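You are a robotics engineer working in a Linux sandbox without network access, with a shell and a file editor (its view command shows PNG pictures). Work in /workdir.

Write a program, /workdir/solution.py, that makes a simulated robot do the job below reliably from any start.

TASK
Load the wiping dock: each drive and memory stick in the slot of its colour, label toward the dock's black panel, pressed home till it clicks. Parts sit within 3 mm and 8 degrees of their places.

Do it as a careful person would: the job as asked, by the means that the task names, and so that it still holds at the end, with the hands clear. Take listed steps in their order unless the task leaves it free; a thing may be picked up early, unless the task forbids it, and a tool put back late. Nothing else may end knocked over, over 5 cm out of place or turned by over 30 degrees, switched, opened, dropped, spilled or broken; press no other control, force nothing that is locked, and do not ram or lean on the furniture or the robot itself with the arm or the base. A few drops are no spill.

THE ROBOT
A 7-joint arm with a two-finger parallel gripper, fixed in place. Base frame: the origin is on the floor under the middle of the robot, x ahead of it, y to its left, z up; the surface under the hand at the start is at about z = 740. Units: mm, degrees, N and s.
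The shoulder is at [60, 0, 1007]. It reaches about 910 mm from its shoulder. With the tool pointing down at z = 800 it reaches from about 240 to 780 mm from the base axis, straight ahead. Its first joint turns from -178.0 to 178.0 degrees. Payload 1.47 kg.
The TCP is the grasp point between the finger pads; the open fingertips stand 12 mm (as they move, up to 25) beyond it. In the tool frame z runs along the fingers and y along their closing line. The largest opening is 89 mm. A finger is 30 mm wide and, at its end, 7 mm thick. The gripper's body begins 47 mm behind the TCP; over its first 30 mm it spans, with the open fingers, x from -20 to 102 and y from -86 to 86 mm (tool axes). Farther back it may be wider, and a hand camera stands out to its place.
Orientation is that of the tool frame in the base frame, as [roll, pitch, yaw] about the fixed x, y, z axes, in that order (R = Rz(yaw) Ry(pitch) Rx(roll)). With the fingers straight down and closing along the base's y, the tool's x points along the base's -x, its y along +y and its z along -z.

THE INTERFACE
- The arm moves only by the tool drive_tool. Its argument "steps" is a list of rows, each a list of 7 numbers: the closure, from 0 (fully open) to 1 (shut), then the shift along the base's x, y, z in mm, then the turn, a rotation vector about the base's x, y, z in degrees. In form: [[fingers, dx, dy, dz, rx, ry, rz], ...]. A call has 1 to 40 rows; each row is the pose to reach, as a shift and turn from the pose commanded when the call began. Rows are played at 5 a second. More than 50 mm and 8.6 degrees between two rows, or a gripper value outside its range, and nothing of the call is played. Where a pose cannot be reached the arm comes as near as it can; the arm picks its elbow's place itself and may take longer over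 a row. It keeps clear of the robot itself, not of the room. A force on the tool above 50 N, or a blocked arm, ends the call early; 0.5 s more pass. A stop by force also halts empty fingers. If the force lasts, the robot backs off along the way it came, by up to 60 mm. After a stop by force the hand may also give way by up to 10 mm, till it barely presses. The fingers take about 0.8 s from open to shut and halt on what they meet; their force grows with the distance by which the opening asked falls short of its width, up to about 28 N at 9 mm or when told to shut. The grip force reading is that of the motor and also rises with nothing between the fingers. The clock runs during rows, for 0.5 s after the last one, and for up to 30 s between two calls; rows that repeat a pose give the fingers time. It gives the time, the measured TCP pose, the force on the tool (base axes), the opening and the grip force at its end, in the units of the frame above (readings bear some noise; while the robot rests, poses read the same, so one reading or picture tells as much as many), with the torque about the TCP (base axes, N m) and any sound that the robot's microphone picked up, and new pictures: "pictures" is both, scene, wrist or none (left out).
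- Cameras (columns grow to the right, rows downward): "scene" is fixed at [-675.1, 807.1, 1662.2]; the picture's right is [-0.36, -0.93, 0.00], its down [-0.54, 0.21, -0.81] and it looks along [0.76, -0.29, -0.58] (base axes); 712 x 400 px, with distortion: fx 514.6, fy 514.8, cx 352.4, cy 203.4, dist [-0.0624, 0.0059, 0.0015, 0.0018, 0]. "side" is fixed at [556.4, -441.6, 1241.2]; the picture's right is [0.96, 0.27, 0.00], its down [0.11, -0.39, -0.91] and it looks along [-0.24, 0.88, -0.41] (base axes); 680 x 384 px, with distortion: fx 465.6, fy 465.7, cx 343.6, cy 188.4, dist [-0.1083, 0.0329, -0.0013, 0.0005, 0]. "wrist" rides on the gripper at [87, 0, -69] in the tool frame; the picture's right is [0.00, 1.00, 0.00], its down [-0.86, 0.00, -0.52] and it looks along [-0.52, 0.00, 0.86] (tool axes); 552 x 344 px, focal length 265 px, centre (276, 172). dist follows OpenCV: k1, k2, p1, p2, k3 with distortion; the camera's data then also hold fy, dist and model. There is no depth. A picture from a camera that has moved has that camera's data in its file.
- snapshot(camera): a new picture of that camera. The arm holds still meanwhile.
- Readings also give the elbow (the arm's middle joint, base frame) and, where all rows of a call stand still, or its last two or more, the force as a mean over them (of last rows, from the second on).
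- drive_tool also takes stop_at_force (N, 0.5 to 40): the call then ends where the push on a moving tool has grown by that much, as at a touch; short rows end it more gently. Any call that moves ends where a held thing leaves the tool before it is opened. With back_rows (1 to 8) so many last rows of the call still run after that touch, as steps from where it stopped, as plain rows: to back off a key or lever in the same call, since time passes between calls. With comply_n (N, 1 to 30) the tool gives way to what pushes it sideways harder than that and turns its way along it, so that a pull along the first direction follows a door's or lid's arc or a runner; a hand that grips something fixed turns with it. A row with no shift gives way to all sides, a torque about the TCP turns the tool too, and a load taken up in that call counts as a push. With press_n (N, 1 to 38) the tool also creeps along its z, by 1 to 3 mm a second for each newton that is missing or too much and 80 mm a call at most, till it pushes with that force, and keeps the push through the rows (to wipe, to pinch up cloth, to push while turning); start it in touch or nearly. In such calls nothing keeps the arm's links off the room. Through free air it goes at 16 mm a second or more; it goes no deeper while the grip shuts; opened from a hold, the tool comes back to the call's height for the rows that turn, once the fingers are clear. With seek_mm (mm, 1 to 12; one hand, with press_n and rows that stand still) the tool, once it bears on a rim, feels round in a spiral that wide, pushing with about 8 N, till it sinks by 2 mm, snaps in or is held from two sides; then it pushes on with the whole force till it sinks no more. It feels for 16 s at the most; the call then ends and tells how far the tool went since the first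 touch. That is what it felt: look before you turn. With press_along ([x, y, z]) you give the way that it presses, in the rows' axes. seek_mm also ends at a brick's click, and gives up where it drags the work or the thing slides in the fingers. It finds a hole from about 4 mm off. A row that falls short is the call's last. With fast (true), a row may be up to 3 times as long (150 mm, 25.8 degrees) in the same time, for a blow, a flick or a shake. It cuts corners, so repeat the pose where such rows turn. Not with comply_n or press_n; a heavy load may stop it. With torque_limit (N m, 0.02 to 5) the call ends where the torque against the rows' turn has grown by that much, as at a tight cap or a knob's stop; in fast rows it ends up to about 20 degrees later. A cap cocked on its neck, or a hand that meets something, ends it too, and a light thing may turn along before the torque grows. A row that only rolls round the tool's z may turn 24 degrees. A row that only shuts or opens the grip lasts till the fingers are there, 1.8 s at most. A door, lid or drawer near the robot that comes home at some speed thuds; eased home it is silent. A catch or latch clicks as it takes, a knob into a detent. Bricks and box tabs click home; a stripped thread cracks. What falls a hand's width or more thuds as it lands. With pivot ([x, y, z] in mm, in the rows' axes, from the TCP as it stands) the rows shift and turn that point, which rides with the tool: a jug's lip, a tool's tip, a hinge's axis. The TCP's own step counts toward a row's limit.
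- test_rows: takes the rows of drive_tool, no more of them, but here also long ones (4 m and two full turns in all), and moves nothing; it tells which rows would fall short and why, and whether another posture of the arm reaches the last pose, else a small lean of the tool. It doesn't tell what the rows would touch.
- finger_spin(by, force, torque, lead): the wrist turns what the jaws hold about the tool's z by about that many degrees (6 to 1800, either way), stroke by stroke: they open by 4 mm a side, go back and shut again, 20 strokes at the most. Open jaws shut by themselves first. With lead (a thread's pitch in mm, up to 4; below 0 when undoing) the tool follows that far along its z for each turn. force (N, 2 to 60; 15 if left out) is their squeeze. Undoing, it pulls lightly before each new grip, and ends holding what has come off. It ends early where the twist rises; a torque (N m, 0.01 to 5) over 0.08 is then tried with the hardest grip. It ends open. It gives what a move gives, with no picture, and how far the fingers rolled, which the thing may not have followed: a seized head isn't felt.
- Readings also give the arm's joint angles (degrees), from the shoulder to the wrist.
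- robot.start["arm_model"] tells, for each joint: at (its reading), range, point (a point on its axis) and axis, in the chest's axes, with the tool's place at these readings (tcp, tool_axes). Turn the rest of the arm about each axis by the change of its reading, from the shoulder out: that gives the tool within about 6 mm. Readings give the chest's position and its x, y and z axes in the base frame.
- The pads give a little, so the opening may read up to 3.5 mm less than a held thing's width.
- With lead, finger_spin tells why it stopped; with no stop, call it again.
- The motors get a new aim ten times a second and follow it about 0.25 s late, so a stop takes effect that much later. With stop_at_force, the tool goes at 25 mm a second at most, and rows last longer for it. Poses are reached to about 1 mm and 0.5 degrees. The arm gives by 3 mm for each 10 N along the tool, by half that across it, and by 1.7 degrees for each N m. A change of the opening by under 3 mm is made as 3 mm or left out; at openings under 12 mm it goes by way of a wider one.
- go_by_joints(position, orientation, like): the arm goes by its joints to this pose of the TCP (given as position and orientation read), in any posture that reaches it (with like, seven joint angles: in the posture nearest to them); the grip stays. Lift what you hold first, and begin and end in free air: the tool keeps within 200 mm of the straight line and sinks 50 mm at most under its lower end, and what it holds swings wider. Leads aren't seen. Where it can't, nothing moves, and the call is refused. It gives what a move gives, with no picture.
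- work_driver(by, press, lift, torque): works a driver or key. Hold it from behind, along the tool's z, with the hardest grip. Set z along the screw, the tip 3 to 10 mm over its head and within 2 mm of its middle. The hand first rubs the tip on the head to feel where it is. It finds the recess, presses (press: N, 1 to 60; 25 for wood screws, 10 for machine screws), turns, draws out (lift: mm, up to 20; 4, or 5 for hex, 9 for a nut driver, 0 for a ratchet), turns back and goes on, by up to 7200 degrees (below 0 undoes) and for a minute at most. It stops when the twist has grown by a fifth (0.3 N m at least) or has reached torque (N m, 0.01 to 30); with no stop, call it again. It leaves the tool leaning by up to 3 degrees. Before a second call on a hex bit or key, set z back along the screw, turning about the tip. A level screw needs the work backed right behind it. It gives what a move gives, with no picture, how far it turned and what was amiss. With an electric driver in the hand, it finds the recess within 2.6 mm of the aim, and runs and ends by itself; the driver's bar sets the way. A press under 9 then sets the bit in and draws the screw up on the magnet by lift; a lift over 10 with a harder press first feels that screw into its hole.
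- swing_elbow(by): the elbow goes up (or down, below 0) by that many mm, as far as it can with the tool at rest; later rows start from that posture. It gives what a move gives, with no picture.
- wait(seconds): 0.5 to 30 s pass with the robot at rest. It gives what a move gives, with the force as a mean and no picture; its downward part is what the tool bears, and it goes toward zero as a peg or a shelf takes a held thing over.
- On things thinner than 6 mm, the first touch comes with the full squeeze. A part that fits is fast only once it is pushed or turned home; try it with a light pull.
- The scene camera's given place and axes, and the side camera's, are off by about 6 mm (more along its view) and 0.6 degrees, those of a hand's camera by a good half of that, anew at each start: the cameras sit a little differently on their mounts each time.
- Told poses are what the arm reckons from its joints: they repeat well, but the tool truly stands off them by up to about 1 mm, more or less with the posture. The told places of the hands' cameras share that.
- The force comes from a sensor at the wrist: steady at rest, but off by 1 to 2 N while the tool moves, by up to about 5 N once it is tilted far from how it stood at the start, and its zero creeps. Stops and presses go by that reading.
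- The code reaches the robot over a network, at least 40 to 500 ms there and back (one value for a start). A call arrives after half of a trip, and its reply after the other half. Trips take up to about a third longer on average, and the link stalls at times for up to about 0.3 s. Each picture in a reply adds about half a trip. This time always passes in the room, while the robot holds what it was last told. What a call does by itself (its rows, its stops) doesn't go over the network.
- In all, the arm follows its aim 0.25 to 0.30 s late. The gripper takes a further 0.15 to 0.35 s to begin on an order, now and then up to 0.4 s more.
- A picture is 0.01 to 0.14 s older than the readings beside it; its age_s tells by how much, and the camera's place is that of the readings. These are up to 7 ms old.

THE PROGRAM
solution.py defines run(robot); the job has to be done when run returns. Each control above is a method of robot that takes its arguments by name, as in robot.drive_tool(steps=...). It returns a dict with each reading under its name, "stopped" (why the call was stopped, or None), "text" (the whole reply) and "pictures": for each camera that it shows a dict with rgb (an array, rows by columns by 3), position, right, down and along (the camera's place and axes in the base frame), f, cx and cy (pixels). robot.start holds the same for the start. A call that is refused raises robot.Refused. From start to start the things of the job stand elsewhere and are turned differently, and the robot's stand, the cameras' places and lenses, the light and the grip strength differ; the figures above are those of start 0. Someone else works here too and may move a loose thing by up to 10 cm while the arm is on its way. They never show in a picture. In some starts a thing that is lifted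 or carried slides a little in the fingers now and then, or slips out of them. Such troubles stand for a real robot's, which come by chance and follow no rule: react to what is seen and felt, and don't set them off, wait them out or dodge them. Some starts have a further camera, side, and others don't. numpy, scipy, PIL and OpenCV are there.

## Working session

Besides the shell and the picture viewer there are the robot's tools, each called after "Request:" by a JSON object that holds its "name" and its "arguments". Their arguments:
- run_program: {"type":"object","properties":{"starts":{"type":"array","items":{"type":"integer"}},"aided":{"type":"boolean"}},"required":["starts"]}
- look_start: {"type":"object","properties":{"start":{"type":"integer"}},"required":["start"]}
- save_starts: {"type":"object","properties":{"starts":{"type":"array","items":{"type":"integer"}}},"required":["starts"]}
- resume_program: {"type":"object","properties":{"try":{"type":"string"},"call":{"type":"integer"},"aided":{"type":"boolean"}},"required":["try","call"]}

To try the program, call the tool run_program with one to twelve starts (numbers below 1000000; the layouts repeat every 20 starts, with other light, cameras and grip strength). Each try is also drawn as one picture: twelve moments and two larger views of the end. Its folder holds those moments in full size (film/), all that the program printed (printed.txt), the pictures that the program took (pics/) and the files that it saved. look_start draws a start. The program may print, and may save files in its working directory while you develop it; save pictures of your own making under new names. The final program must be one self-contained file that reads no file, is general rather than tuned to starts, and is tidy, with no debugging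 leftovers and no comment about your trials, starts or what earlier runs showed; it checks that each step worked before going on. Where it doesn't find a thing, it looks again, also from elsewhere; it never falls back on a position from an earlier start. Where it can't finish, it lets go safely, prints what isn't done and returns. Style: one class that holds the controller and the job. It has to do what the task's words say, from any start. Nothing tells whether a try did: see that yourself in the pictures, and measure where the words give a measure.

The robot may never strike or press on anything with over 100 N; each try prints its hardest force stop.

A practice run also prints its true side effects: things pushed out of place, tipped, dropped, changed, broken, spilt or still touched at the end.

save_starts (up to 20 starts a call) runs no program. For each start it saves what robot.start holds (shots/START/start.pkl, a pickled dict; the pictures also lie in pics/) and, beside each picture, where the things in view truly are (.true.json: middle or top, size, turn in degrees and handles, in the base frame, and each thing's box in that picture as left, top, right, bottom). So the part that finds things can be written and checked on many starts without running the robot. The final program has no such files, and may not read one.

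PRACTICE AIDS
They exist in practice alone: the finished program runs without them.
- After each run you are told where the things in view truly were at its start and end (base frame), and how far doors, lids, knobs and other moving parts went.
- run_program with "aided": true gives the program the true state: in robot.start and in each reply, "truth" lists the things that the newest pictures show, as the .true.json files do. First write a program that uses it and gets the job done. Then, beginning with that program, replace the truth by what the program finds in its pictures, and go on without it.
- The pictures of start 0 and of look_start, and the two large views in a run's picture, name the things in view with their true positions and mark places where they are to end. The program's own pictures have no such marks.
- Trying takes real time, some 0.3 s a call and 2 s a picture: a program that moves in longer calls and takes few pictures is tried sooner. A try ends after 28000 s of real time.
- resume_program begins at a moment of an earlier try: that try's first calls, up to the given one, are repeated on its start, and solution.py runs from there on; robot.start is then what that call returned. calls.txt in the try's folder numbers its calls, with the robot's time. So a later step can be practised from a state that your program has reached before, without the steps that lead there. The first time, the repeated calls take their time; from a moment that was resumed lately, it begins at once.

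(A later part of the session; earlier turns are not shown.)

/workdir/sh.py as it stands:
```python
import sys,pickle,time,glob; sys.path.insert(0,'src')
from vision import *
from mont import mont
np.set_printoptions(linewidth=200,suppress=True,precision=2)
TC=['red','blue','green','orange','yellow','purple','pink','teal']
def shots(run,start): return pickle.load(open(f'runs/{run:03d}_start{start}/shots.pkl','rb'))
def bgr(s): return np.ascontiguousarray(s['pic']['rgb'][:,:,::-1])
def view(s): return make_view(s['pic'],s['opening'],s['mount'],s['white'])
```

Request:
{"name": "run_program", "arguments": {"starts": [8,13,7], "aided": true}}

```text
start 8: the program ran to its end; ended at 3065 s after 1485 calls; force stops 0; side effects: none; picture: runs/017_start8/film.png
truly, at the start (base frame, mm): wiping dock middle [397.0, 489.0, 771.0], turned -46.0 degrees; desktop drive middle [111.0, 654.0, 823.0], turned 72.0 degrees; desktop drive middle [177.0, 631.0, 823.0], turned -108.0 degrees; laptop drive middle [607.0, 287.0, 800.0], turned -162.0 degrees; laptop drive middle [625.0, 230.0, 800.0], turned 18.0 degrees; memory stick middle [544.0, 188.0, 786.0], turned -162.0 degrees; memory stick middle [516.0, 274.0, 786.0], turned 18.0 degrees; memory stick middle [557.0, 145.0, 786.0], turned 18.0 degrees; memory stick middle [530.0, 231.0, 786.0], turned -162.0 degrees; drive holder middle [144.0, 642.0, 755.0], turned -18.0 degrees
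truly, at the end (base frame, mm): wiping dock middle [397.0, 489.0, 771.0], turned -46.0 degrees; desktop drive middle [111.0, 654.0, 823.0], turned 72.0 degrees; desktop drive middle [177.0, 631.0, 823.0], turned -108.0 degrees; laptop drive middle [860.0, 146.0, 750.0], turned -86.0 degrees; laptop drive middle [381.0, 462.0, 824.0], turned -46.0 degrees; memory stick middle [809.0, 156.0, 744.0], turned -45.0 degrees; memory stick middle [781.0, 159.0, 749.0], turned -105.0 degrees; memory stick middle [557.0, 146.0, 786.0], turned 20.0 degrees; memory stick middle [463.0, 376.0, 818.0], turned -46.0 degrees
truly, parts that move: mailer tuck flap turns from 90 (shut) to 0 (open) degrees: -0 at the start, -0 to -0 on the way, -0 at the end
Not done: purple memory stick, yellow memory stick, pink memory stick, green laptop drive, blue desktop drive, red desktop drive

start 13: the program ran to its end; ended at 1790 s after 963 calls; force stops 0; side effects: none; picture: runs/017_start13/film.png
truly, at the start (base frame, mm): wiping dock middle [280.0, 455.0, 771.0], turned -59.0 degrees; desktop drive middle [37.0, 739.0, 823.0], turned 80.0 degrees; desktop drive middle [106.0, 727.0, 823.0], turned -100.0 degrees; laptop drive middle [539.0, 303.0, 800.0], turned -149.0 degrees; laptop drive middle [570.0, 251.0, 800.0], turned 31.0 degrees; memory stick middle [501.0, 192.0, 786.0], turned -149.0 degrees; memory stick middle [454.0, 269.0, 786.0], turned 31.0 degrees; memory stick middle [524.0, 153.0, 786.0], turned 31.0 degrees; memory stick middle [477.0, 231.0, 786.0], turned -149.0 degrees; stick holder middle [539.0, 244.0, 755.0], turned -59.0 degrees
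truly, at the end (base frame, mm): wiping dock middle [280.0, 455.0, 771.0], turned -59.0 degrees; desktop drive middle [37.0, 739.0, 823.0], turned 80.0 degrees; desktop drive middle [106.0, 727.0, 823.0], turned -100.0 degrees; laptop drive middle [310.0, 464.0, 824.0], turned -59.0 degrees; laptop drive middle [258.0, 433.0, 824.0], turned -60.0 degrees; memory stick middle [638.0, 78.0, 744.0], turned 10.0 degrees; memory stick middle [371.0, 361.0, 818.0], turned -59.0 degrees; memory stick middle [296.0, 370.0, 818.0], turned -59.0 degrees; memory stick middle [319.0, 330.0, 818.0], turned -59.0 degrees
Not done: yellow memory stick, blue desktop drive, red desktop drive

start 7: the program ran to its end; ended at 2495 s after 1166 calls; force stops 0; side effects: none; picture: runs/017_start7/film.png
truly, at the start (base frame, mm): wiping dock middle [450.0, 330.0, 771.0], turned -37.0 degrees; desktop drive middle [229.0, 607.0, 823.0], turned 44.0 degrees; desktop drive middle [277.0, 556.0, 823.0], turned -136.0 degrees; laptop drive middle [618.0, 168.0, 800.0], turned -137.0 degrees; laptop drive middle [659.0, 125.0, 800.0], turned 43.0 degrees; memory stick middle [604.0, 52.0, 786.0], turned -137.0 degrees; memory stick middle [542.0, 117.0, 786.0], turned 43.0 degrees; memory stick middle [635.0, 19.0, 786.0], turned 43.0 degrees; memory stick middle [573.0, 85.0, 786.0], turned -137.0 degrees; stick holder middle [630.0, 111.0, 755.0], turned -47.0 degrees; mailer leaflet middle [756.0, 346.0, 873.0], turned 135.0 degrees
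truly, at the end (base frame, mm): wiping dock middle [450.0, 330.0, 771.0], turned -37.0 degrees; desktop drive middle [229.0, 607.0, 823.0], turned 44.0 degrees; desktop drive middle [277.0, 556.0, 823.0], turned -136.0 degrees; laptop drive middle [474.0, 350.0, 824.0], turned -37.0 degrees; laptop drive middle [438.0, 301.0, 824.0], turned -37.0 degrees; memory stick middle [532.0, 307.0, 818.0], turned -36.0 degrees; memory stick middle [589.0, 220.0, 744.0], turned 124.0 degrees; memory stick middle [497.0, 258.0, 818.0], turned -37.0 degrees; memory stick middle [534.0, 230.0, 818.0], turned -37.0 degrees; stick holder middle [630.0, 111.0, 755.0], turned -46.0 degrees; mailer leaflet middle [756.0, 346.0, 873.0], turned 135.0 degrees
truly, parts that move: mailer left lid wing turns from 90 (shut) to 0 (open) degrees: 0 at the start, 0 to 0 on the way, 0 at the end; mailer lid turns from 90 (shut) to 0 (open) degrees: -0 at the start, -0 to -0 on the way, -0 at the end; mailer tuck flap turns from 90 (shut) to 0 (open) degrees: -0 at the start, -0 to -0 on the way, -0 at the end
Not done: purple memory stick, blue desktop drive, red desktop drive
```

```bash
cd /workdir && ls && wc -l src/*.py && OMP_NUM_THREADS=1 python story.py 17 8 | cut -c1-220 | head -120
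```

```text
__pycache__
aim.py
cal.pkl
cal2.pkl
carry.py
cases.pkl
col.py
col2.py
dock2.py
dropview.py
fall.py
fall2.py
fo.py
fv.py
g.py
geo1.py
held.py
held2.py
held3.py
hv.py
lab.py
lay.py
layouts.pkl
lg.sh
mk.sh
mklay.py
mont.py
ov.py
pale.py
parts.pkl
pics
plan.py
plan2.py
reach.py
reach2.py
reach3.py
runs
seated.py
seatz.py
sh.py
shots
slips.py
solution.py
src
src_v2
src_v3
src_v4
start0
story.py
sv.py
t1.py
tour.py
tr.sh
vt.py
vt2.py
vt3.py
vt4.py
   896 src/core.py
    52 src/dev.py
    26 src/drops.py
    70 src/exp1.py
    36 src/exp2.py
    16 src/exp3.py
    18 src/exp4.py
   884 src/vision.py
  1998 total
DROP yellow [540. 210. 888.  46.  14.   0.] 839
  look yellow [540 210 798 0 -134] shot16
    #72 stand_up/grasp/take [539 210 809] [-45 25 0] F[0 0 0] op 19.2
    #88 stand_up/put_down/let_go [780 136 778] [10 25 0] F[0 0 0]
  look yellow [780 137 768 0 -81] shot20
    #113 stand_up/grasp/take [770 135 769] [7 20 0] F[0 0 3] op 18.8
    #127 stand_up/put_down/let_go [770 135 769] [10 20 0] F[0 -2 3]
  look yellow [780 136 768 0 -79] shot24
    #152 stand_up/grasp/take [770 134 769] [9 20 0] F[0 -1 4] op 18.8
    #167 stand_up/put_down/let_go [771 134 769] [10 20 0] F[0 -1 2]
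  look yellow [780 136 768 0 -81] shot28
    #192 stand_up/grasp/take [771 134 769] [7 20 0] F[0 -1 3] op 18.8
    #206 stand_up/put_down/let_go [770 137 768] [10 20 0] F[0 1 3]
  look yellow [779 137 768 0 -79] shot32
    #231 stand_up/grasp/take [770 135 768] [11 15 0] F[-1 0 4] op 18.8
    #244 stand_up/put_down/let_go [771 136 768] [10 15 0] F[0 1 3]
  !! yellow it does not stay upright @#246 put_down/let_go/rise [744 129 1085] [10 15 0] F[0 0 1]
  look yellow [780 136 768 0 -80] shot36
    #270 stand_up/grasp/take [771 135 768] [7 15 0] F[0 0 4] op 19.2
    #283 stand_up/put_down/let_go [770 136 768] [10 15 0] F[0 2 3]
  look yellow [781 136 768 0 -79] shot40
    #308 stand_up/grasp/take [771 135 769] [10 20 0] F[0 0 3] op 18.8
    #322 stand_up/put_down/let_go [771 135 768] [10 20 0] F[1 0 2]
  look yellow [780 136 768 0 -79] shot44
    #347 stand_up/grasp/take [771 136 769] [10 20 0] F[0 1 4] op 18.8
    #361 stand_up/put_down/let_go [770 136 768] [10 20 0] F[0 1 3]
  look yellow [780 137 768 0 -80] shot48
    #386 stand_up/grasp/take [770 135 769] [10 20 0] F[0 -1 3] op 18.8
    #401 stand_up/put_down/let_go [771 134 769] [10 20 0] F[1 -1 2]
  look yellow [781 136 768 0 -80] shot52
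    #426 stand_up/grasp/take [771 134 768] [7 15 0] F[0 -1 3] op 18.8
    #439 stand_up/put_down/let_go [771 135 768] [10 15 0] F[0 2 2]
  !! yellow it does not stay upright @#441 put_down/let_go/rise [744 130 1085] [10 15 0] F[1 0 0]
DROP purple [523. 356. 874. -46.  14.  -0.] 827
  look purple [524 358 768 0 -26] [780 136 768 0 -79] shot61
    #487 stand_up/grasp/take [531 354 766] [153 5 0] F[1 0 2] op 8.8
  !! purple the hand was stopped on its way @#494 stand_up [777 137 822] [10 7 0] F[0 0 2]
    #523 recover/put_down/let_go [778 136 773] [10 7 0] F[1 0 1]
  look purple [804 142 744 90 -79] [754 130 751 94 17] shot65
    #548 stand_up/grasp/take [746 127 766] [18 5 0] F[1 0 3] op 8.8
    #560 stand_up/put_down/let_go [771 136 773] [-10 5 0] F[0 -1 3]
  look purple [777 136 756 103 11] [805 144 744 90 -79] shot69
    #585 stand_up/grasp/take [767 141 769] [169 -25 0] F[0 1 2] op 9.2
    #599 stand_up/put_down/let_go [758 132 776] [11 65 0] F[0 0 0]
  look purple [804 143 744 90 -69] [788 161 744 90 -67] shot73
  !! purple it lies where the fingers cannot take it
  look purple [804 143 744 90 -69] [788 161 744 90 -67] shot77
  !! purple it lies where the fingers cannot take it
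    #649 lift/put_down/let_go [556 147 815] [12 14 0] F[0 0 0]
  !! pink it did not come out of its holder @#651 put_down/let_go/rise [556 146 1084] [12 14 0] F[1 0 0]
  look pink [804 143 744 90 -69] [788 161 744 90 -67] [557 146 786 0 20] shot86
  !! pink it lies where the fingers cannot take it
  look pink [804 143 744 90 -69] [788 161 744 90 -67] [557 146 786 0 20] shot90
  !! pink it lies where the fingers cannot take it
DROP teal [482. 314. 877. 134.  14.   0.] 827
  look teal [804 143 744 90 -69] [788 161 744 90 -67] [557 146 786 0 20] [480 314 768 0 -47] shot99
    #725 take_upright/grasp/take [480 314 782] [-47 12 0] F[0 -1 0] op 9.2
DROP green [579. 308. 899. 116.  14.   0.] 827
  look green [544 375 781 40 -136] shot113
    #828 stand_up/grasp/take [544 375 780] [134 25 0] F[0 -1 0] op 69.6
    #842 stand_up/put_down/let_go [779 135 799] [10 64 0] F[-1 -1 0]
  look green [724 111 745 90 118] shot125
    #884 stand_up/grasp/take [708 106 764] [28 10 -4] F[-2 0 3] op 70.3
    #894 stand_up/put_down/let_go [764 126 771] [30 14 0] F[0 -1 0]
  look green [781 135 752 97 120] shot137
    #921 stand_up/grasp/take [753 120 763] [-150 -25 0] F[-2 -1 4] op 70.0
    #935 stand_up/put_down/let_go [766 133 822] [10 65 0] F[0 -1 0]
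  look green [861 147 750 94 -87] shot141
  !! green it lies where the fingers cannot take it
  look green [861 147 750 94 -87] shot153
  !! green it lies where the fingers cannot take it
DROP orange [586. 250. 899. -22.  14.   0.] 827
  look orange [861 147 750 94 -87] [585 250 820 0 -21] shot162
    #1026 take_upright/grasp/take [583 250 839] [-22 12 0] F[1 0 0] op 9.6
  look yellow [810 159 744 90 -50] [557 145 786 0 20] [610 76 744 90 115] shot171
  !! yellow it lies where the fingers cannot take it
  look yellow [810 159 744 90 -50] [557 145 786 0 20] [610 76 744 90 115] shot175
  !! yellow it lies where the fingers cannot take it
  look purple [810 159 744 90 -50] [557 145 786 0 20] [610 76 744 90 115] shot179
    #1140 stand_up/grasp/take [609 77 769] [25 -25 0] F[0 -1 3] op 18.8
    #1153 stand_up/put_down/let_go [753 131 765] [10 65 0] F[0 0 0]
  look purple [810 159 744 90 -50] [557 146 786 0 20] [779 135 768 0 100] shot191
    #1179 stand_up/grasp/take [769 134 769] [10 20 0] F[1 -1 4] op 18.8
    #1191 stand_up/put_down/let_go [770 135 768] [10 20 0] F[-1 1 3]
  look purple [810 159 744 90 -50] [793 135 753 66 106] [557 146 786 0 20] shot195
  !! purple the fingers do not get round it @#1212 stand_up/grasp/push [791 138 776] [12 10 -7] F[-1 -1 4]
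  look purple [718 121 744 90 100] [810 159 744 90 -50] [557 146 786 0 20] shot199
    #1238 stand_up/grasp/take [725 122 767] [10 -5 0] F[1 -1 4] op 18.8
    #1251 stand_up/put_down/let_go [771 138 772] [160 -5 0] F[0 -1 0]
  look purple [810 159 744 90 -50] [778 134 748 90 -109] [557 146 786 0 20] shot203
    #1277 stand_up/grasp/take [777 135 771] [161 -25 0] F[0 0 2] op 20.8
  !! purple the arm fell short of a pose @#1282 stand_up [755 131 847] [22 55 -23] F[0 -1 -1]
    #1321 recover/put_down/let_go [755 131 776] [21 55 -23] F[1 -1 2]
  look purple [809 156 744 90 -45] [781 159 749 90 -105] [557 146 786 0 20] shot207
  !! purple it lies where the fingers cannot take it
  look purple [809 156 744 90 -45] [781 159 749 90 -105] [557 146 786 0 20] shot211
  !! purple it lies where the fingers cannot take it
  look pink [809 156 744 90 -45] [781 159 749 90 -105] [557 146 786 0 20] shot215
  !! pink it lies where the fingers cannot take it
  look pink [809 156 744 90 -45] [781 159 749 90 -105] [557 146 786 0 20] shot219
  !! pink it lies where the fingers cannot take it
  look green [860 146 750 94 -86] shot223
  !! green it lies where the fingers cannot take it
  look green [860 146 750 94 -86] shot227
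  !! green it lies where the fingers cannot take it
  look yellow [809 156 744 90 -45] [781 159 749 90 -105] [557 146 786 0 20] shot231
  !! yellow it lies where the fingers cannot take it
  look yellow [809 156 744 90 -45] [781 159 749 90 -105] [557 146 786 0 20] shot235
  !! yellow it lies where the fingers cannot take it
  look purple [809 156 744 90 -45] [781 159 749 90 -105] [557 146 786 0 20] shot239
  !! purple it lies where the fingers cannot take it
  look purple [809 156 744 90 -45] [781 159 749 90 -105] [557 146 786 0 20] shot243
  !! purple it lies where the fingers cannot take it
  look pink [809 156 744 90 -45] [781 159 749 90 -105] [557 146 786 0 20] shot247
  !! pink it lies where the fingers cannot take it
  look pink [809 156 744 90 -45] [781 159 749 90 -105] [557 146 786 0 20] shot251
  !! pink it lies where the fingers cannot take it
  look green [860 146 750 94 -86] shot255
  !! green it lies where the fingers cannot take it
  look green [860 146 750 94 -86] shot259
```

```bash
cd /workdir && cat src/core.py
```

```text
# ---------------------------------------------------------------- the arm

LONGEST_STRETCH = 634.0
STIFFNESS = 1.6
TRAVEL_HEIGHT = 345.0
LOOKING_HEIGHT = 305.0
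SHALLOWEST_GRIP = 15.0
SURVEYS = ((520, (90, 50, 10)), (570, (-10, 30, 70, 110)), (430, (100, 60, 20, -20)))
# Shifts along and across a slot that are tried in turn till a part's foot goes in.
FEELING = ((0, 0), (0, 0), (0, 1.5), (0, -1.5), (2.5, 0), (-2.5, 0))


class Trouble(Exception):
    """A step did not work."""


def hand(place, heading, tilt, lean=0.0):
    """A pose of the hand: pointing down, camera toward heading, fingertips tilted that way and leaning sideways."""
    return np.array([*place[:3], heading, tilt, lean], float)


def tool_axes(heading, tilt, lean=0.0):
    return turn("z", heading) @ turn("x", lean) @ DOWNWARD @ turn("y", tilt)


def tool_angles(axes):
    """Heading, tilt and lean of a hand with these axes."""
    return np.degrees([np.arctan2(axes[0, 1], -axes[1, 1]), np.arctan2(axes[2, 0], -axes[2, 2]),
                       np.arcsin(np.clip(-axes[2, 1], -1, 1))])


def rotation_between(start, end):
    return Rotation.from_matrix(end @ start.T).as_rotvec(degrees=True)


def shifted(pose, shift):
    return np.concatenate([pose[:3] + shift, pose[3:]])


def at_height(pose, height):
    return shifted(pose, (height - pose[2]) * UP)


def hand_pose(top, heading, grip):
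    """The hand's pose that has a part upright, with its top there, in this grip."""
    return hand(top[:3] + turn("z", heading) @ grip[:3], heading, grip[3])


def grip_at(kind, tilt):
    """The usual grip: across a part's thickness, from its top, as deep as the palm allows."""
    room_under_palm = 32 * np.cos(np.radians(tilt)) - 20 * np.sin(np.radians(tilt))
    return np.array([0, 0, -min(kind.sink, room_under_palm), tilt])


def way_out(pose):
    """The most upward direction in which the open fingers slide off what is between them."""
    return tool_axes(pose[3], 0, pose[5]) @ -UP


def stands_at(part, pose, rise, lean):
    """Whether a part's foot is where it would be at a pose, or up to rise above, and it leans by less than this."""
    offset = part.origin - pose[:3] + part.size[2] * (UP - part.axes[:, 2])
    return (part.axes[2, 2] > np.cos(np.radians(lean)) and abs(part.axes[:, 0] @ level(pose[3])) > 0.9
            and np.linalg.norm(offset[:2]) < 8 and -5 < offset[2] < rise)


def fingertip(opening):
    """How far the fingertips stand beyond the TCP."""
    return 25.7 - 13 * ((opening - 16) / 73) ** 2


def hand_spheres(opening):
    """Centres (tool frame) and radii of spheres that make up the hand."""
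    tip = fingertip(opening)
    spheres = [(0, y, -69, 26) for y in (-36, -12, 12, 36)] + [(0, y, -120, 43) for y in (-18, 18)]
    spheres += [(0, 0, z, 50) for z in (-170, -210, -250)] + [(90, 0, -80, 26), (58, 0, -110, 15), (-46, 0, -104, 29)]
    finger = [(tip - 1, 1, 1), (tip - 1, 8, 1), (tip - 10, 6, 6), (tip - 20, 8, 8), (tip - 33, 11, 11),
              (tip - 48, 20, 14), (tip - 65, 29, 15), (-70, 29, 15)]
    spheres += [(x * (15.5 - radius), side * (opening / 2 + out), z, radius)
                for z, out, radius in finger for side in (-1, 1) for x in (-1, -0.5, 0, 0.5, 1)]
    return np.array(spheres)[:, :3], np.array(spheres)[:, 3]


def carried_along(pose, start, end):
    """Where the hand is once the part that it holds has gone from one pose to another."""
    change = end.axes @ start.axes.T
    return hand(end.origin + change @ (pose[:3] - start.origin), *tool_angles(change @ tool_axes(*pose[3:])))


class DockLoader:
    """Drives the arm and loads the dock."""

    def __init__(self, robot):
        self.robot = robot
        self.shoulder = np.array(robot.start["chest position"]) + [60, 0, 0]
        self.table = TABLE
        self.mount, self.white = np.zeros(6), None
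        self.dock, self.dock_moved = None, False
        self.overview = []
        self.held, self.stands, self.fallen = None, {}, {}
        self.inserted, self.home = [], []
        self.closure = 0.0
        self.rest, self.heard_click = np.zeros(3), False
        self.pose = hand(np.zeros(3), self.bearing(robot.start["position"]) - robot.start["joint angles"][6], 0)
        self.note(robot.start)

    # ------------------------------------------------------------ controller

    def note(self, reply):
        self.axes = Rotation.from_euler("xyz", reply["orientation"], degrees=True).as_matrix()
        heading, tilt, lean = tool_angles(self.axes)
        self.pose = hand(reply["position"], self.pose[3] + wrap(heading - self.pose[3]), tilt, lean)
        self.force, self.joints, self.opening = np.array(reply["wrist_force"]), reply["joint angles"], reply["opening"]
        self.heard_click |= any(line.startswith("heard") and ("snap" in line or "click" in line)
                                for line in reply["text"].splitlines())

    def drive(self, rows, **options):
        """Play rows of shift and turn; tell whether they ran to their end."""
        try:
            reply = self.robot.drive_tool(steps=[[self.closure, *map(float, row)] for row in rows], **options)
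        except self.robot.Refused as refusal:
            raise Trouble(f"a move was refused: {refusal}") from None
        self.note(reply)
        if self.held and self.opening < self.held.span - 5:
            self.fallen[self.held.colour], self.held = self.pose[:3], None
            raise Trouble("it slipped out of the fingers")
        return not reply["stopped"]

    def bearing(self, place):
        return np.degrees(np.arctan2(place[1] - self.shoulder[1], place[0] - self.shoulder[0]))

    def move(self, *poses, careful=False, leeway=12):
        """Go through these poses, easing in and out; a careful move stops at a light touch."""
        corners = np.array([self.pose, *poses], float)
        for pose in corners[1:]:
            pose[3] = self.bearing(pose) + wrap(pose[3] - self.bearing(pose))
        steps = np.diff(corners, axis=0)
        lengths = np.maximum(np.linalg.norm(steps[:, :3], axis=1) / (6 if careful else 45),
                             np.linalg.norm(steps[:, 3:], axis=1) / (3 if careful else 7)) + 1e-6
        marks = np.concatenate([[0], np.cumsum(lengths)])
        shares = np.linspace(0, 1, int(np.ceil(marks[-1] * (1 if careful else 1.5))) + 1)[1:]
        if not careful:
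            shares = shares ** 2 * (3 - 2 * shares)
        path = np.array([np.interp([*shares * marks[-1], marks[-1]], marks, column) for column in corners.T]).T
        place, axes = self.pose[:3], self.axes
        for first in range(0, len(path), 20):
            piece = path[first:first + 20]
            rows = [[*(pose[:3] - place), *rotation_between(axes, tool_axes(*pose[3:]))] for pose in piece]
            if not self.drive(rows, **({"stop_at_force": 10} if careful else {})):
                raise Trouble("the hand was stopped on its way")
            place, axes = piece[-1, :3], tool_axes(*piece[-1, 3:])
            self.pose[3] = piece[-1, 3] + wrap(self.pose[3] - piece[-1, 3])
        if max(np.linalg.norm(self.pose[:3] - place), 2 * np.linalg.norm(rotation_between(self.axes, axes))) > leeway:
            raise Trouble("the arm fell short of a pose")

    def lookout(self, radius, bearing, tilt):
        """A pose high over the table."""
        return at_height(hand(self.shoulder + radius * level(bearing), bearing, tilt), self.table + 393)

    def straighten(self, goal=None):
        """Undo any sideways drift of the elbow, so that the joints keep their room; end at goal, a high pose."""
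        if goal is None and abs(self.joints[2]) < 25:
            return
        bearing = self.bearing(self.pose if goal is None else goal)
        self.rise()
        self.move(self.lookout(500, bearing, 20), leeway=100)
        goal = self.pose if goal is None else goal
        swing = wrap(bearing - goal[3])
        with suppress(self.robot.Refused):
            self.note(self.robot.go_by_joints(
                position=goal[:3].tolist(), like=[bearing, self.joints[1], 0, self.joints[3], 0, self.joints[5], swing],
                orientation=Rotation.from_matrix(tool_axes(*goal[3:])).as_euler("xyz", degrees=True).tolist()))
            self.pose[3] = bearing - swing + wrap(self.pose[3] - bearing + swing)

    def stretch(self, pose):
        """How far the arm has to stretch out for a pose."""
        along = tool_axes(*pose[3:])[:, 2]
        wrist = pose[:3] - 247 * along - self.shoulder
        return np.hypot(wrist @ along, np.linalg.norm(np.cross(wrist, along)) - 76)

    def inward(self, pose, line):
        """The way along a level line that leads from a pose toward the robot."""
        return -level(line) * np.sign(level(line) @ level(self.bearing(pose)))

    def within_reach(self, pose, line=None):
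        """The pose, drawn in along a level line (else straight toward the robot) as far as needed."""
        inward = self.inward(pose, self.bearing(pose) if line is None else line)
        options = [shifted(pose, inward * distance) for distance in range(0, 400, 2)]
        return next((option for option in options if self.stretch(option) <= LONGEST_STRETCH), pose)

    def way_up(self, pose, line=None, top=None):
        """Poses from just above this one up to the travel height, or to top."""
        heights = np.linspace(pose[2], max(pose[2], top or self.table + TRAVEL_HEIGHT), 7)[1:]
        return [self.within_reach(at_height(pose, height), line) for height in heights]

    def rise(self):
        if self.pose[2] < self.table + TRAVEL_HEIGHT - 5:
            self.move(*self.way_up(self.pose), leeway=np.inf)

    def can_reach(self, *poses):
        rows = [[self.closure, *(pose - self.pose)[:3].tolist(), *rotation_between(self.axes, tool_axes(*pose[3:])).tolist()]
                for pose in poses]
        return "fall short" not in self.robot.test_rows(steps=rows)["text"]

    def set_opening(self, opening):
        self.closure = float(np.clip(1 - opening / 89, 0, 1))
        self.drive([[0] * 6] * 3)

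    def look(self):
        """A view from the hand's camera, with a held part left out."""
        picture = self.robot.snapshot(camera="wrist")["pictures"]["wrist"]
        view = make_view(picture, self.opening, self.mount, self.white)
        if self.held and self.held.grip is not None:
            hide_held(view, self.held.kind, self.held.grip)
        return view

    def look_from(self, pose, line=None):
        self.move(self.within_reach(pose, line), leeway=np.inf)
        return self.look()

    def push(self, force, goal, till_click=True):
        """Go down toward goal, giving way sideways, till it clicks or bears this force.

        Returns how far the hand has sunk since it first touched.
        """
        touched = None
        for _ in range(140):
            load = self.force - self.rest
            if touched is None and load[2] > 2:
                touched = self.pose[2]
            if (till_click and self.heard_click) or load[2] >= force or self.pose[2] <= goal[2]:
                break
            if np.linalg.norm((goal - self.pose)[:2]) > 6:
                break
            if touched is None and np.linalg.norm(load) < 1:
                self.drive([[*0.4 * (goal - self.pose)[:2], -3, 0, 0, 0]])
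            else:
                self.drive([[*np.clip(0.25 * load[:2], -1.5, 1.5), -np.clip((force - load[2]) / STIFFNESS, 1, 3), 0, 0, 0]])
        return 0.0 if touched is None else touched - self.pose[2]

    def ease_off(self):
        """Take the load off the hand."""
        for _ in range(4):
            load = self.force - self.rest
            if load[2] < 3 and np.linalg.norm(load[:2]) < 3.5:
                return
            self.drive([[*(0.15 * load[:2]), max(load[2] - 2, 0) / STIFFNESS * 0.8, 0, 0, 0]])

    def listen(self):
        """In free air: take the force's zero, and forget earlier clicks."""
        self.rest, self.heard_click = self.force, False

    # ------------------------------------------------------------ finding things

    def survey(self, round_):
        """Look over the table from high up."""
        radius, bearings = SURVEYS[round_ % len(SURVEYS)]
        self.rise()
        self.overview = [self.look_from(self.lookout(radius, bearing, 31)) for bearing in bearings]

    def find_dock(self):
        """Find the dock; the first time, also calibrate the hand's camera on its rims."""
        self.set_opening(0)
        for round_ in range(2 * len(SURVEYS)):
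            self.survey(round_)
            height = self.table + DOCK_SIZE[2]
            (pose, score), view = max(((search_dock(view, height), view) for view in self.overview),
                                      key=lambda item: item[0][1])
            if score < 0.3:
                continue
            if self.dock is None:
                self.white = dock_white([view], pose)
            bearing = self.bearing(pose)
            near = pose[:3] - 30 * level(bearing)
            views = [self.look_from(hand(near + 150 * side * level(bearing + 90) + 265 * UP, bearing, 25))
                     for side in (-1, 1)]
            for view in views:
                hide_seated(view, self.inserted, pose)
            fit = fit_dock(views, pose, self.mount, reaches=(12, 8, 5, 3))
            if self.dock is None:
                if fit.support > 40 and self.calibrate(fit.pose, views):
                    return
            elif fit.support > max(40, 0.5 * fit.in_view):
                self.dock, self.dock_moved = fit.pose, False
                return
        raise Trouble("the dock was not found")

    def calibrate(self, pose, views):
        bearing = self.bearing(pose)
        above = pose[:3] - 30 * level(bearing) + 190 * UP
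        views = views + [self.look_from(hand(above, bearing + swing, 0)) for swing in (110, 35, -35, -110)]
        self.rise()
        fit = fit_dock(views, pose, self.mount, calibrate=True, reaches=(8, 5, 3, 2))
        if fit.support < 700:
            return False
        self.dock, self.mount, self.white = fit.pose, fit.mount, dock_white(views, fit.pose)
        self.table = self.dock[2] - DOCK_SIZE[2]
        return True

    def without_dock(self, views):
        views = [make_view(*view.source, self.mount, self.white) for view in views]
        for view in views:
            hide(view, placed(box_corners(*DOCK_SIZE[:2] / 2, -1, 0), self.dock))
            hide_seated(view, self.inserted, self.dock)
        return views

    def follow_dock(self, *views, update=True):
        """Check in these views that the dock has not been moved, and bring its pose up to date."""
        for view in views:
            hide_seated(view, self.inserted, self.dock)
        fit = fit_dock(views, self.dock, self.mount)
        if update and fit.in_view >= 30 and fit.support >= 0.6 * fit.in_view:
            self.dock = fit.pose
        elif fit.in_view >= 60 and fit.support < 0.3 * fit.in_view:
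            self.dock_moved = True
            raise Trouble("the dock is no longer where it was")
< truncated lines 319-624 >
...ight(above, top[2] + 15))
        lowest = self.pose[2] + fingertip(0) * self.axes[2, 2] - min(15, SLOTS[colour][0].width / 2) * abs(self.axes[2, 0])
        self.move(*self.way_up(shifted(self.pose, 20 * UP), heading))
        if not (self.heard_click or -5 < lowest - top[2] < 0.5):
            raise Trouble("it does not go home")
        self.home.append(colour)

    def inspect(self):
        """Parts that are seen to be off their seats no longer count as home."""
        try:
            parts = self.look_at_seats()
        except Trouble:
            self.find_dock()
            parts = self.look_at_seats()
        self.home = [colour for colour in self.home
                     if parts[colour].share > 0.3 and parts[colour].offset < (3.5 if SLOTS[colour][0] is STICK else 2.0)]

    def let_go(self):
        held, self.held = self.held, None
        self.set_opening(held.span + 10)
        self.move(shifted(self.pose, 60 * UP), careful=True, leeway=40)
        self.rise()

    def put_down(self):
        """Lower the held part straight onto whatever is under it, and let go."""
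        self.listen()
        self.push(3, at_height(self.pose, self.table))
        self.ease_off()
        self.fallen[self.held.colour] = self.pose[:3]
        self.let_go()

    # ------------------------------------------------------------ a part that has fallen

    def look_for_fallen(self, colour):
        """Axes and origin of a fallen part, from views all round the place where it was lost."""
        kind, place = SLOTS[colour][0], self.fallen[colour]
        height = self.table + LOOKING_HEIGHT
        self.rise()
        self.set_opening(89)
        for rise, radius in ((0, 100 + kind.height), (60, 350), (0, 100)):
            bearing = self.bearing(place)
            stops = [hand([*place[:2], height + rise] + out * level(bearing) + aside * level(bearing + 90), bearing, tilt)
                     for out, aside, tilt in ((-10, 0, 20), (-50, 110, 31), (-150, 0, 40), (-50, -110, 31))]
            views = [self.look_from(pose) for pose in stops]
            self.rise()
            self.follow_dock(*views, update=False)
            for view in views:
                hide_rim(view, colour, self.dock)
            part = find_fallen(views, colour, place, radius, self.table, self.obstacles(colour))
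            if part and self.within_area(part.middle):
                if not rise and np.linalg.norm((part.middle - place)[:2]) < 60:
                    return part
                place = self.fallen[colour] = part.middle
        raise Trouble("it was not found where it fell")

    def hand_room(self, pose, opening, boxes, shifts=np.zeros((1, 3)), part=None):
        """How far the hand is from the table, these boxes and a loose part, for each shift from a pose."""
        centres, radii = hand_spheres(opening)
        centres = centres @ tool_axes(*pose[3:]).T + pose[:3] + shifts[:, None]
        gaps = [centres[..., 2] - self.table] + [box_distances(centres, box) for box in boxes]
        if part:
            gaps.append(box_distances((centres - part.origin) @ part.axes, (np.zeros(4), part.size)) - 2)
        return (np.min(gaps, axis=0) - radii).min(axis=1)

    def comfortable(self, pose):
        return abs(wrap(pose[3] - self.bearing(pose))) < 160 and abs(pose[5]) < 40 and self.stretch(pose) <= LONGEST_STRETCH

    def label_outward(self, colour, part):
        """Turn a fallen part's axes so that its label is toward their -y; tell whether the label could be made out."""
        pose = np.array([*part.origin, np.degrees(np.arctan2(part.axes[1, 0], part.axes[0, 0]))])
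        for offset in (100, 140):
            evidence = label_evidence(self.side_views(pose, offset), colour, part.axes, part.origin)
            if abs(evidence) > 0.3:
                part.axes = part.axes @ turn("z", 180 * (evidence < 0))
                return True
        return False

    def grips_from_top(self, colour, part):
        """The usual grips that are free to take on a fallen part, the best first, each with its flip and the hand's pose."""
        kind, boxes = SLOTS[colour][0], self.keep_out(colour)
        over_slot = seat(colour, self.dock)[:3] + (kind.depth + 20) * UP
        for tilt, flip in product(sorted(range(0, 37, 4), key=lambda tilt: abs(tilt - 14)), (0, 180)):
            grip = grip_at(kind, tilt)
            pose = carried_along(hand_pose(np.zeros(3), flip, grip), Record(axes=np.eye(3), origin=np.zeros(3)), part)
            way_in = np.outer(range(0, 60, 5), way_out(pose))
            if (all(map(self.comfortable, (pose, shifted(pose, way_in[-1]), hand_pose(over_slot, self.dock[3] + flip, grip))))
                    and self.hand_room(pose, kind.thick + 12, boxes, way_in, part).min() > 0):
                yield grip, flip, pose

    def other_grips(self, colour, part):
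        """All other free grips on a fallen part; those that can stand it up come first, then the firmest."""
        boxes, grips = self.keep_out(colour), []
        centre = part.origin - part.axes[:, 2] * part.size[2] / 2
        for closing, span in zip(np.vstack([part.axes.T, -part.axes.T]), np.tile(part.size, 2)):
            heading, lean = np.degrees([np.arctan2(closing[0], -closing[1]), np.arcsin(np.clip(-closing[2], -1, 1))])
            for tilt, offset in product(range(-30, 41, 5), (0, -0.15, 0.15, -0.3, 0.3, -0.42, 0.42)):
                pose = hand(centre + offset * part.size[2] * level(heading), heading, tilt, lean)
                if span > 76 or not self.comfortable(shifted(pose, 40 * UP)):
                    continue
                way_in = np.outer(range(120), way_out(pose))
                blocked = np.flatnonzero(self.hand_room(pose, span + 12, boxes, way_in, part) < 0)
                pose = shifted(pose, (blocked.max(initial=-1) + 1) * way_out(pose))
                pad = np.array([(x, 0, z) for x in range(-14, 15, 2) for z in np.arange(fingertip(span) - 1, -8, -2)])
                pad = pad @ tool_axes(*pose[3:]).T + pose[:3] - centre
                pad = pad[(abs(pad @ part.axes) < part.size / 2).all(axis=1)]
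                if len(pad) < 10:
                    continue
                _, upright_tilt, upright_lean = tool_angles(part.axes.T @ tool_axes(*pose[3:]))
                stands_up = abs(upright_lean) < 5 and -25 <= upright_tilt <= 66
                lever = np.linalg.norm(pad.mean(axis=0)) * part.size.prod() / size_of(LAPTOP).prod()
                grips.append(Record(pose=pose, span=span, stands_up=stands_up,
                                    cost=(10 + lever) / np.sqrt(len(pad)) + 0.02 * abs(lean) + 0.005 * abs(tilt)))
        return sorted(grips, key=lambda grip: (not grip.stands_up, grip.cost))

    def placings(self, colour, part, grip, places):
        """Poses of the hand that stand a part on one of these places or, failing that, lay it there."""
        boxes, options = self.keep_out(colour), []
        rests = [np.eye(3)] if grip.stands_up else [turn(axis, angle) for axis in "xy" for angle in (-90, 90)]
        for rest, (rank, place), yaw in product(rests, enumerate(places), range(0, 360, 10)):
            axes = turn("z", yaw) @ rest
            centre = place + abs(axes[2]) @ part.size / 2 * UP
            goal = Record(axes=axes, origin=centre + axes[:, 2] * part.size[2] / 2, size=part.size)
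            pose = carried_along(grip.pose, part, goal)
            swing = abs(wrap(pose[3] - self.bearing(pose)))
            if (self.comfortable(shifted(pose, 60 * UP)) and abs(pose[5]) < 5 and -35 < pose[4] < (67 if swing < 40 else 42)
                    and self.hand_room(shifted(pose, (0 if grip.stands_up else 12) * UP), grip.span + 10, boxes)[0] > 0):
                options.append((swing + 10 * rank, pose, goal))
        for _, pose, goal in sorted(options, key=lambda option: option[0])[:40]:
            if ((grip.stands_up or any(other.stands_up for other in self.other_grips(colour, goal)))
                    and self.can_reach(at_height(pose, self.table + 150), pose)):
                yield pose

    def grasp(self, colour, pose, span, *grip):
        """Take a fallen part, with the fingertips just off the surface that it lies on, and lift it clear."""
        above = shifted(pose, 45 * way_out(pose))
        way = self.way_up(above)[::-1]
        self.straighten(self.within_reach(hand(way[0], way[0][3], 10)))
        self.set_opening(span + 12)
        self.move(way[0])
        self.move(*way[1:], above, shifted(pose, 5 * way_out(pose)), careful=True)
        self.listen()
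        self.push(3, shifted(pose, -2 * UP), till_click=False)
        if self.pose[2] > pose[2] + 4:
            raise Trouble("the fingers do not get round it")
        self.move(shifted(self.pose, (1 + fingertip(span) - fingertip(span + 12)) * UP))
        self.take(colour, span, *grip)
        self.move(shifted(self.pose, 45 * way_out(self.pose)), careful=True)

    def take_upright(self, colour, part):
        """Take a fallen part from its top and hold it upright, clear of its neighbours; tell whether that is possible."""
        if not (any(self.grips_from_top(colour, part)) and self.label_outward(colour, part)):
            return False
        for grip, flip, pose in self.grips_from_top(colour, part):
            self.grasp(colour, pose, SLOTS[colour][0].thick, grip, flip)
            clear = self.highest_near(self.pose, 45) + 20 + self.pose[2] - self.foot_height()
            self.move(*self.way_up(self.pose, top=clear), careful=True)
            self.move(self.within_reach(hand(self.pose, self.pose[3], grip[3])), careful=True)
            return True
        return False

    def stand_up(self, colour, part):
        """Take a fallen part in any way and set it down on the bare table, upright or at least nearer to that."""
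        places = self.free_places()
        plans = ((grip, goal) for grip in self.other_grips(colour, part)[:20] for goal in self.placings(colour, part, grip, places))
        grip, goal = next(plans, (None, None))
        if grip is None:
            raise Trouble("it lies where the fingers cannot take it")
        self.grasp(colour, grip.pose, grip.span)
        line = np.linspace(self.pose[:3], goal[:3], 30)
        passed = [box[0][2] for box in self.obstacles(colour) if box_distances(line * [1, 1, 0] + box[0][2] * UP, box).min() < 110]
        height = max([self.pose[2], goal[2] + 60] + [top + part.size[2] / 2 + 50 for top in passed])
        self.move(*self.way_up(self.pose, top=height), careful=True)
        above = at_height(goal, height)
        self.move(self.within_reach(hand(above, above[3], min(above[4], 20))), self.within_reach(above), leeway=30)
        self.move(shifted(goal, 60 * UP), shifted(goal, 15 * UP), careful=True)
        self.put_down()

    def retrieve(self, colour):
        """Find a fallen part and take it again, unless it turns out to stand in its holder or in its slot."""
        kind = SLOTS[colour][0]
        for _ in range(5):
            self.straighten()
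            part = self.look_for_fallen(colour)
            if stands_at(part, seat(colour, self.dock), kind.depth - 3, 20):
                self.inserted.append(colour)
            elif not (stands_at(part, self.stands[colour], 4, 4) or self.take_upright(colour, part)):
                self.stand_up(colour, part)
                continue
            del self.fallen[colour]
            return
        raise Trouble("it does not stay upright")

    # ------------------------------------------------------------ the whole job

    def load(self, colour):
        """Take a part on from wherever it is, till it has clicked home."""
        if self.dock_moved:
            self.find_dock()
        if colour in self.fallen and not self.held:
            self.retrieve(colour)
        if colour not in self.inserted and not self.held:
            self.straighten()
            self.pick(colour)
            self.lift()
        if self.held:
            self.fallen.pop(colour, None)
            self.carry()
            self.insert()
        if colour not in self.home:
            self.press_from_above(colour)

    def recover(self, keep):
        """After a step that did not work: get clear, and unless a part is to be kept in the hand, empty and up."""
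        with suppress(Trouble):
            self.move(shifted(self.pose, 25 * UP), leeway=np.inf)
            if self.held and keep and self.held.grip is not None:
                self.measure_grip()
                return
        with suppress(Trouble):
            if self.held:
                self.put_down()
        self.rise()

    def order(self):
        """Small parts first, so that the hand has room: far row first, and in it from the far end.

        Then the desktop drives, the one that stands nearer to the dock first.
        """
        inward = self.inward(self.dock, self.dock[3] + 90)
        small = [colour for colour in SLOTS if SLOTS[colour][0] is not DESKTOP]
        source = next((self.stands[colour] for colour in small if colour in self.stands), self.dock)
        small.sort(key=lambda colour: (SLOTS[colour][0].height, round(seat(colour, self.dock)[:3] @ inward),
                                       -np.linalg.norm((seat(colour, self.dock) - source)[:2])))
        large = [colour for colour in SLOTS if colour not in small]
        large.sort(key=lambda colour: np.linalg.norm((self.stands.get(colour, self.dock) - self.dock)[:2]))
        return small, large

    def load_all(self, colours):
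        """Load these parts; leave one for later after four tries, or once the same thing has gone wrong twice."""
        for colour in colours:
            troubles, again = [], True
            while again and colour not in self.home:
                try:
                    self.load(colour)
                except Trouble as trouble:
                    print(f"{colour}: {trouble}")
                    again = len(troubles) < 3 and (self.held is not None or str(trouble) not in troubles)
                    troubles.append(str(trouble))
                    self.recover(keep=again)

    def work(self):
        self.move(shifted(self.pose, UP * max(0, self.table + 380 - self.pose[2])))
        self.move(hand(self.pose, self.bearing(self.pose), 20))
        self.find_dock()
        self.take_stock(self.without_dock(self.overview))
        small, large = self.order()
        for colours in (2 * small + large, small + large, self.inserted):
            self.load_all(list(colours))
            self.inspect()
            if len(self.home) == len(SLOTS):
                break

    def run(self):
        try:
            self.work()
        except Trouble as trouble:
            print(f"Stopping: {trouble}")
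        missing = [f"{colour} {SLOTS[colour][0].name}" for colour in SLOTS if colour not in self.home]
        print("Not done: " + ", ".join(missing) if missing else "All eight parts clicked home.")


def run(robot):
    DockLoader(robot).run()
```

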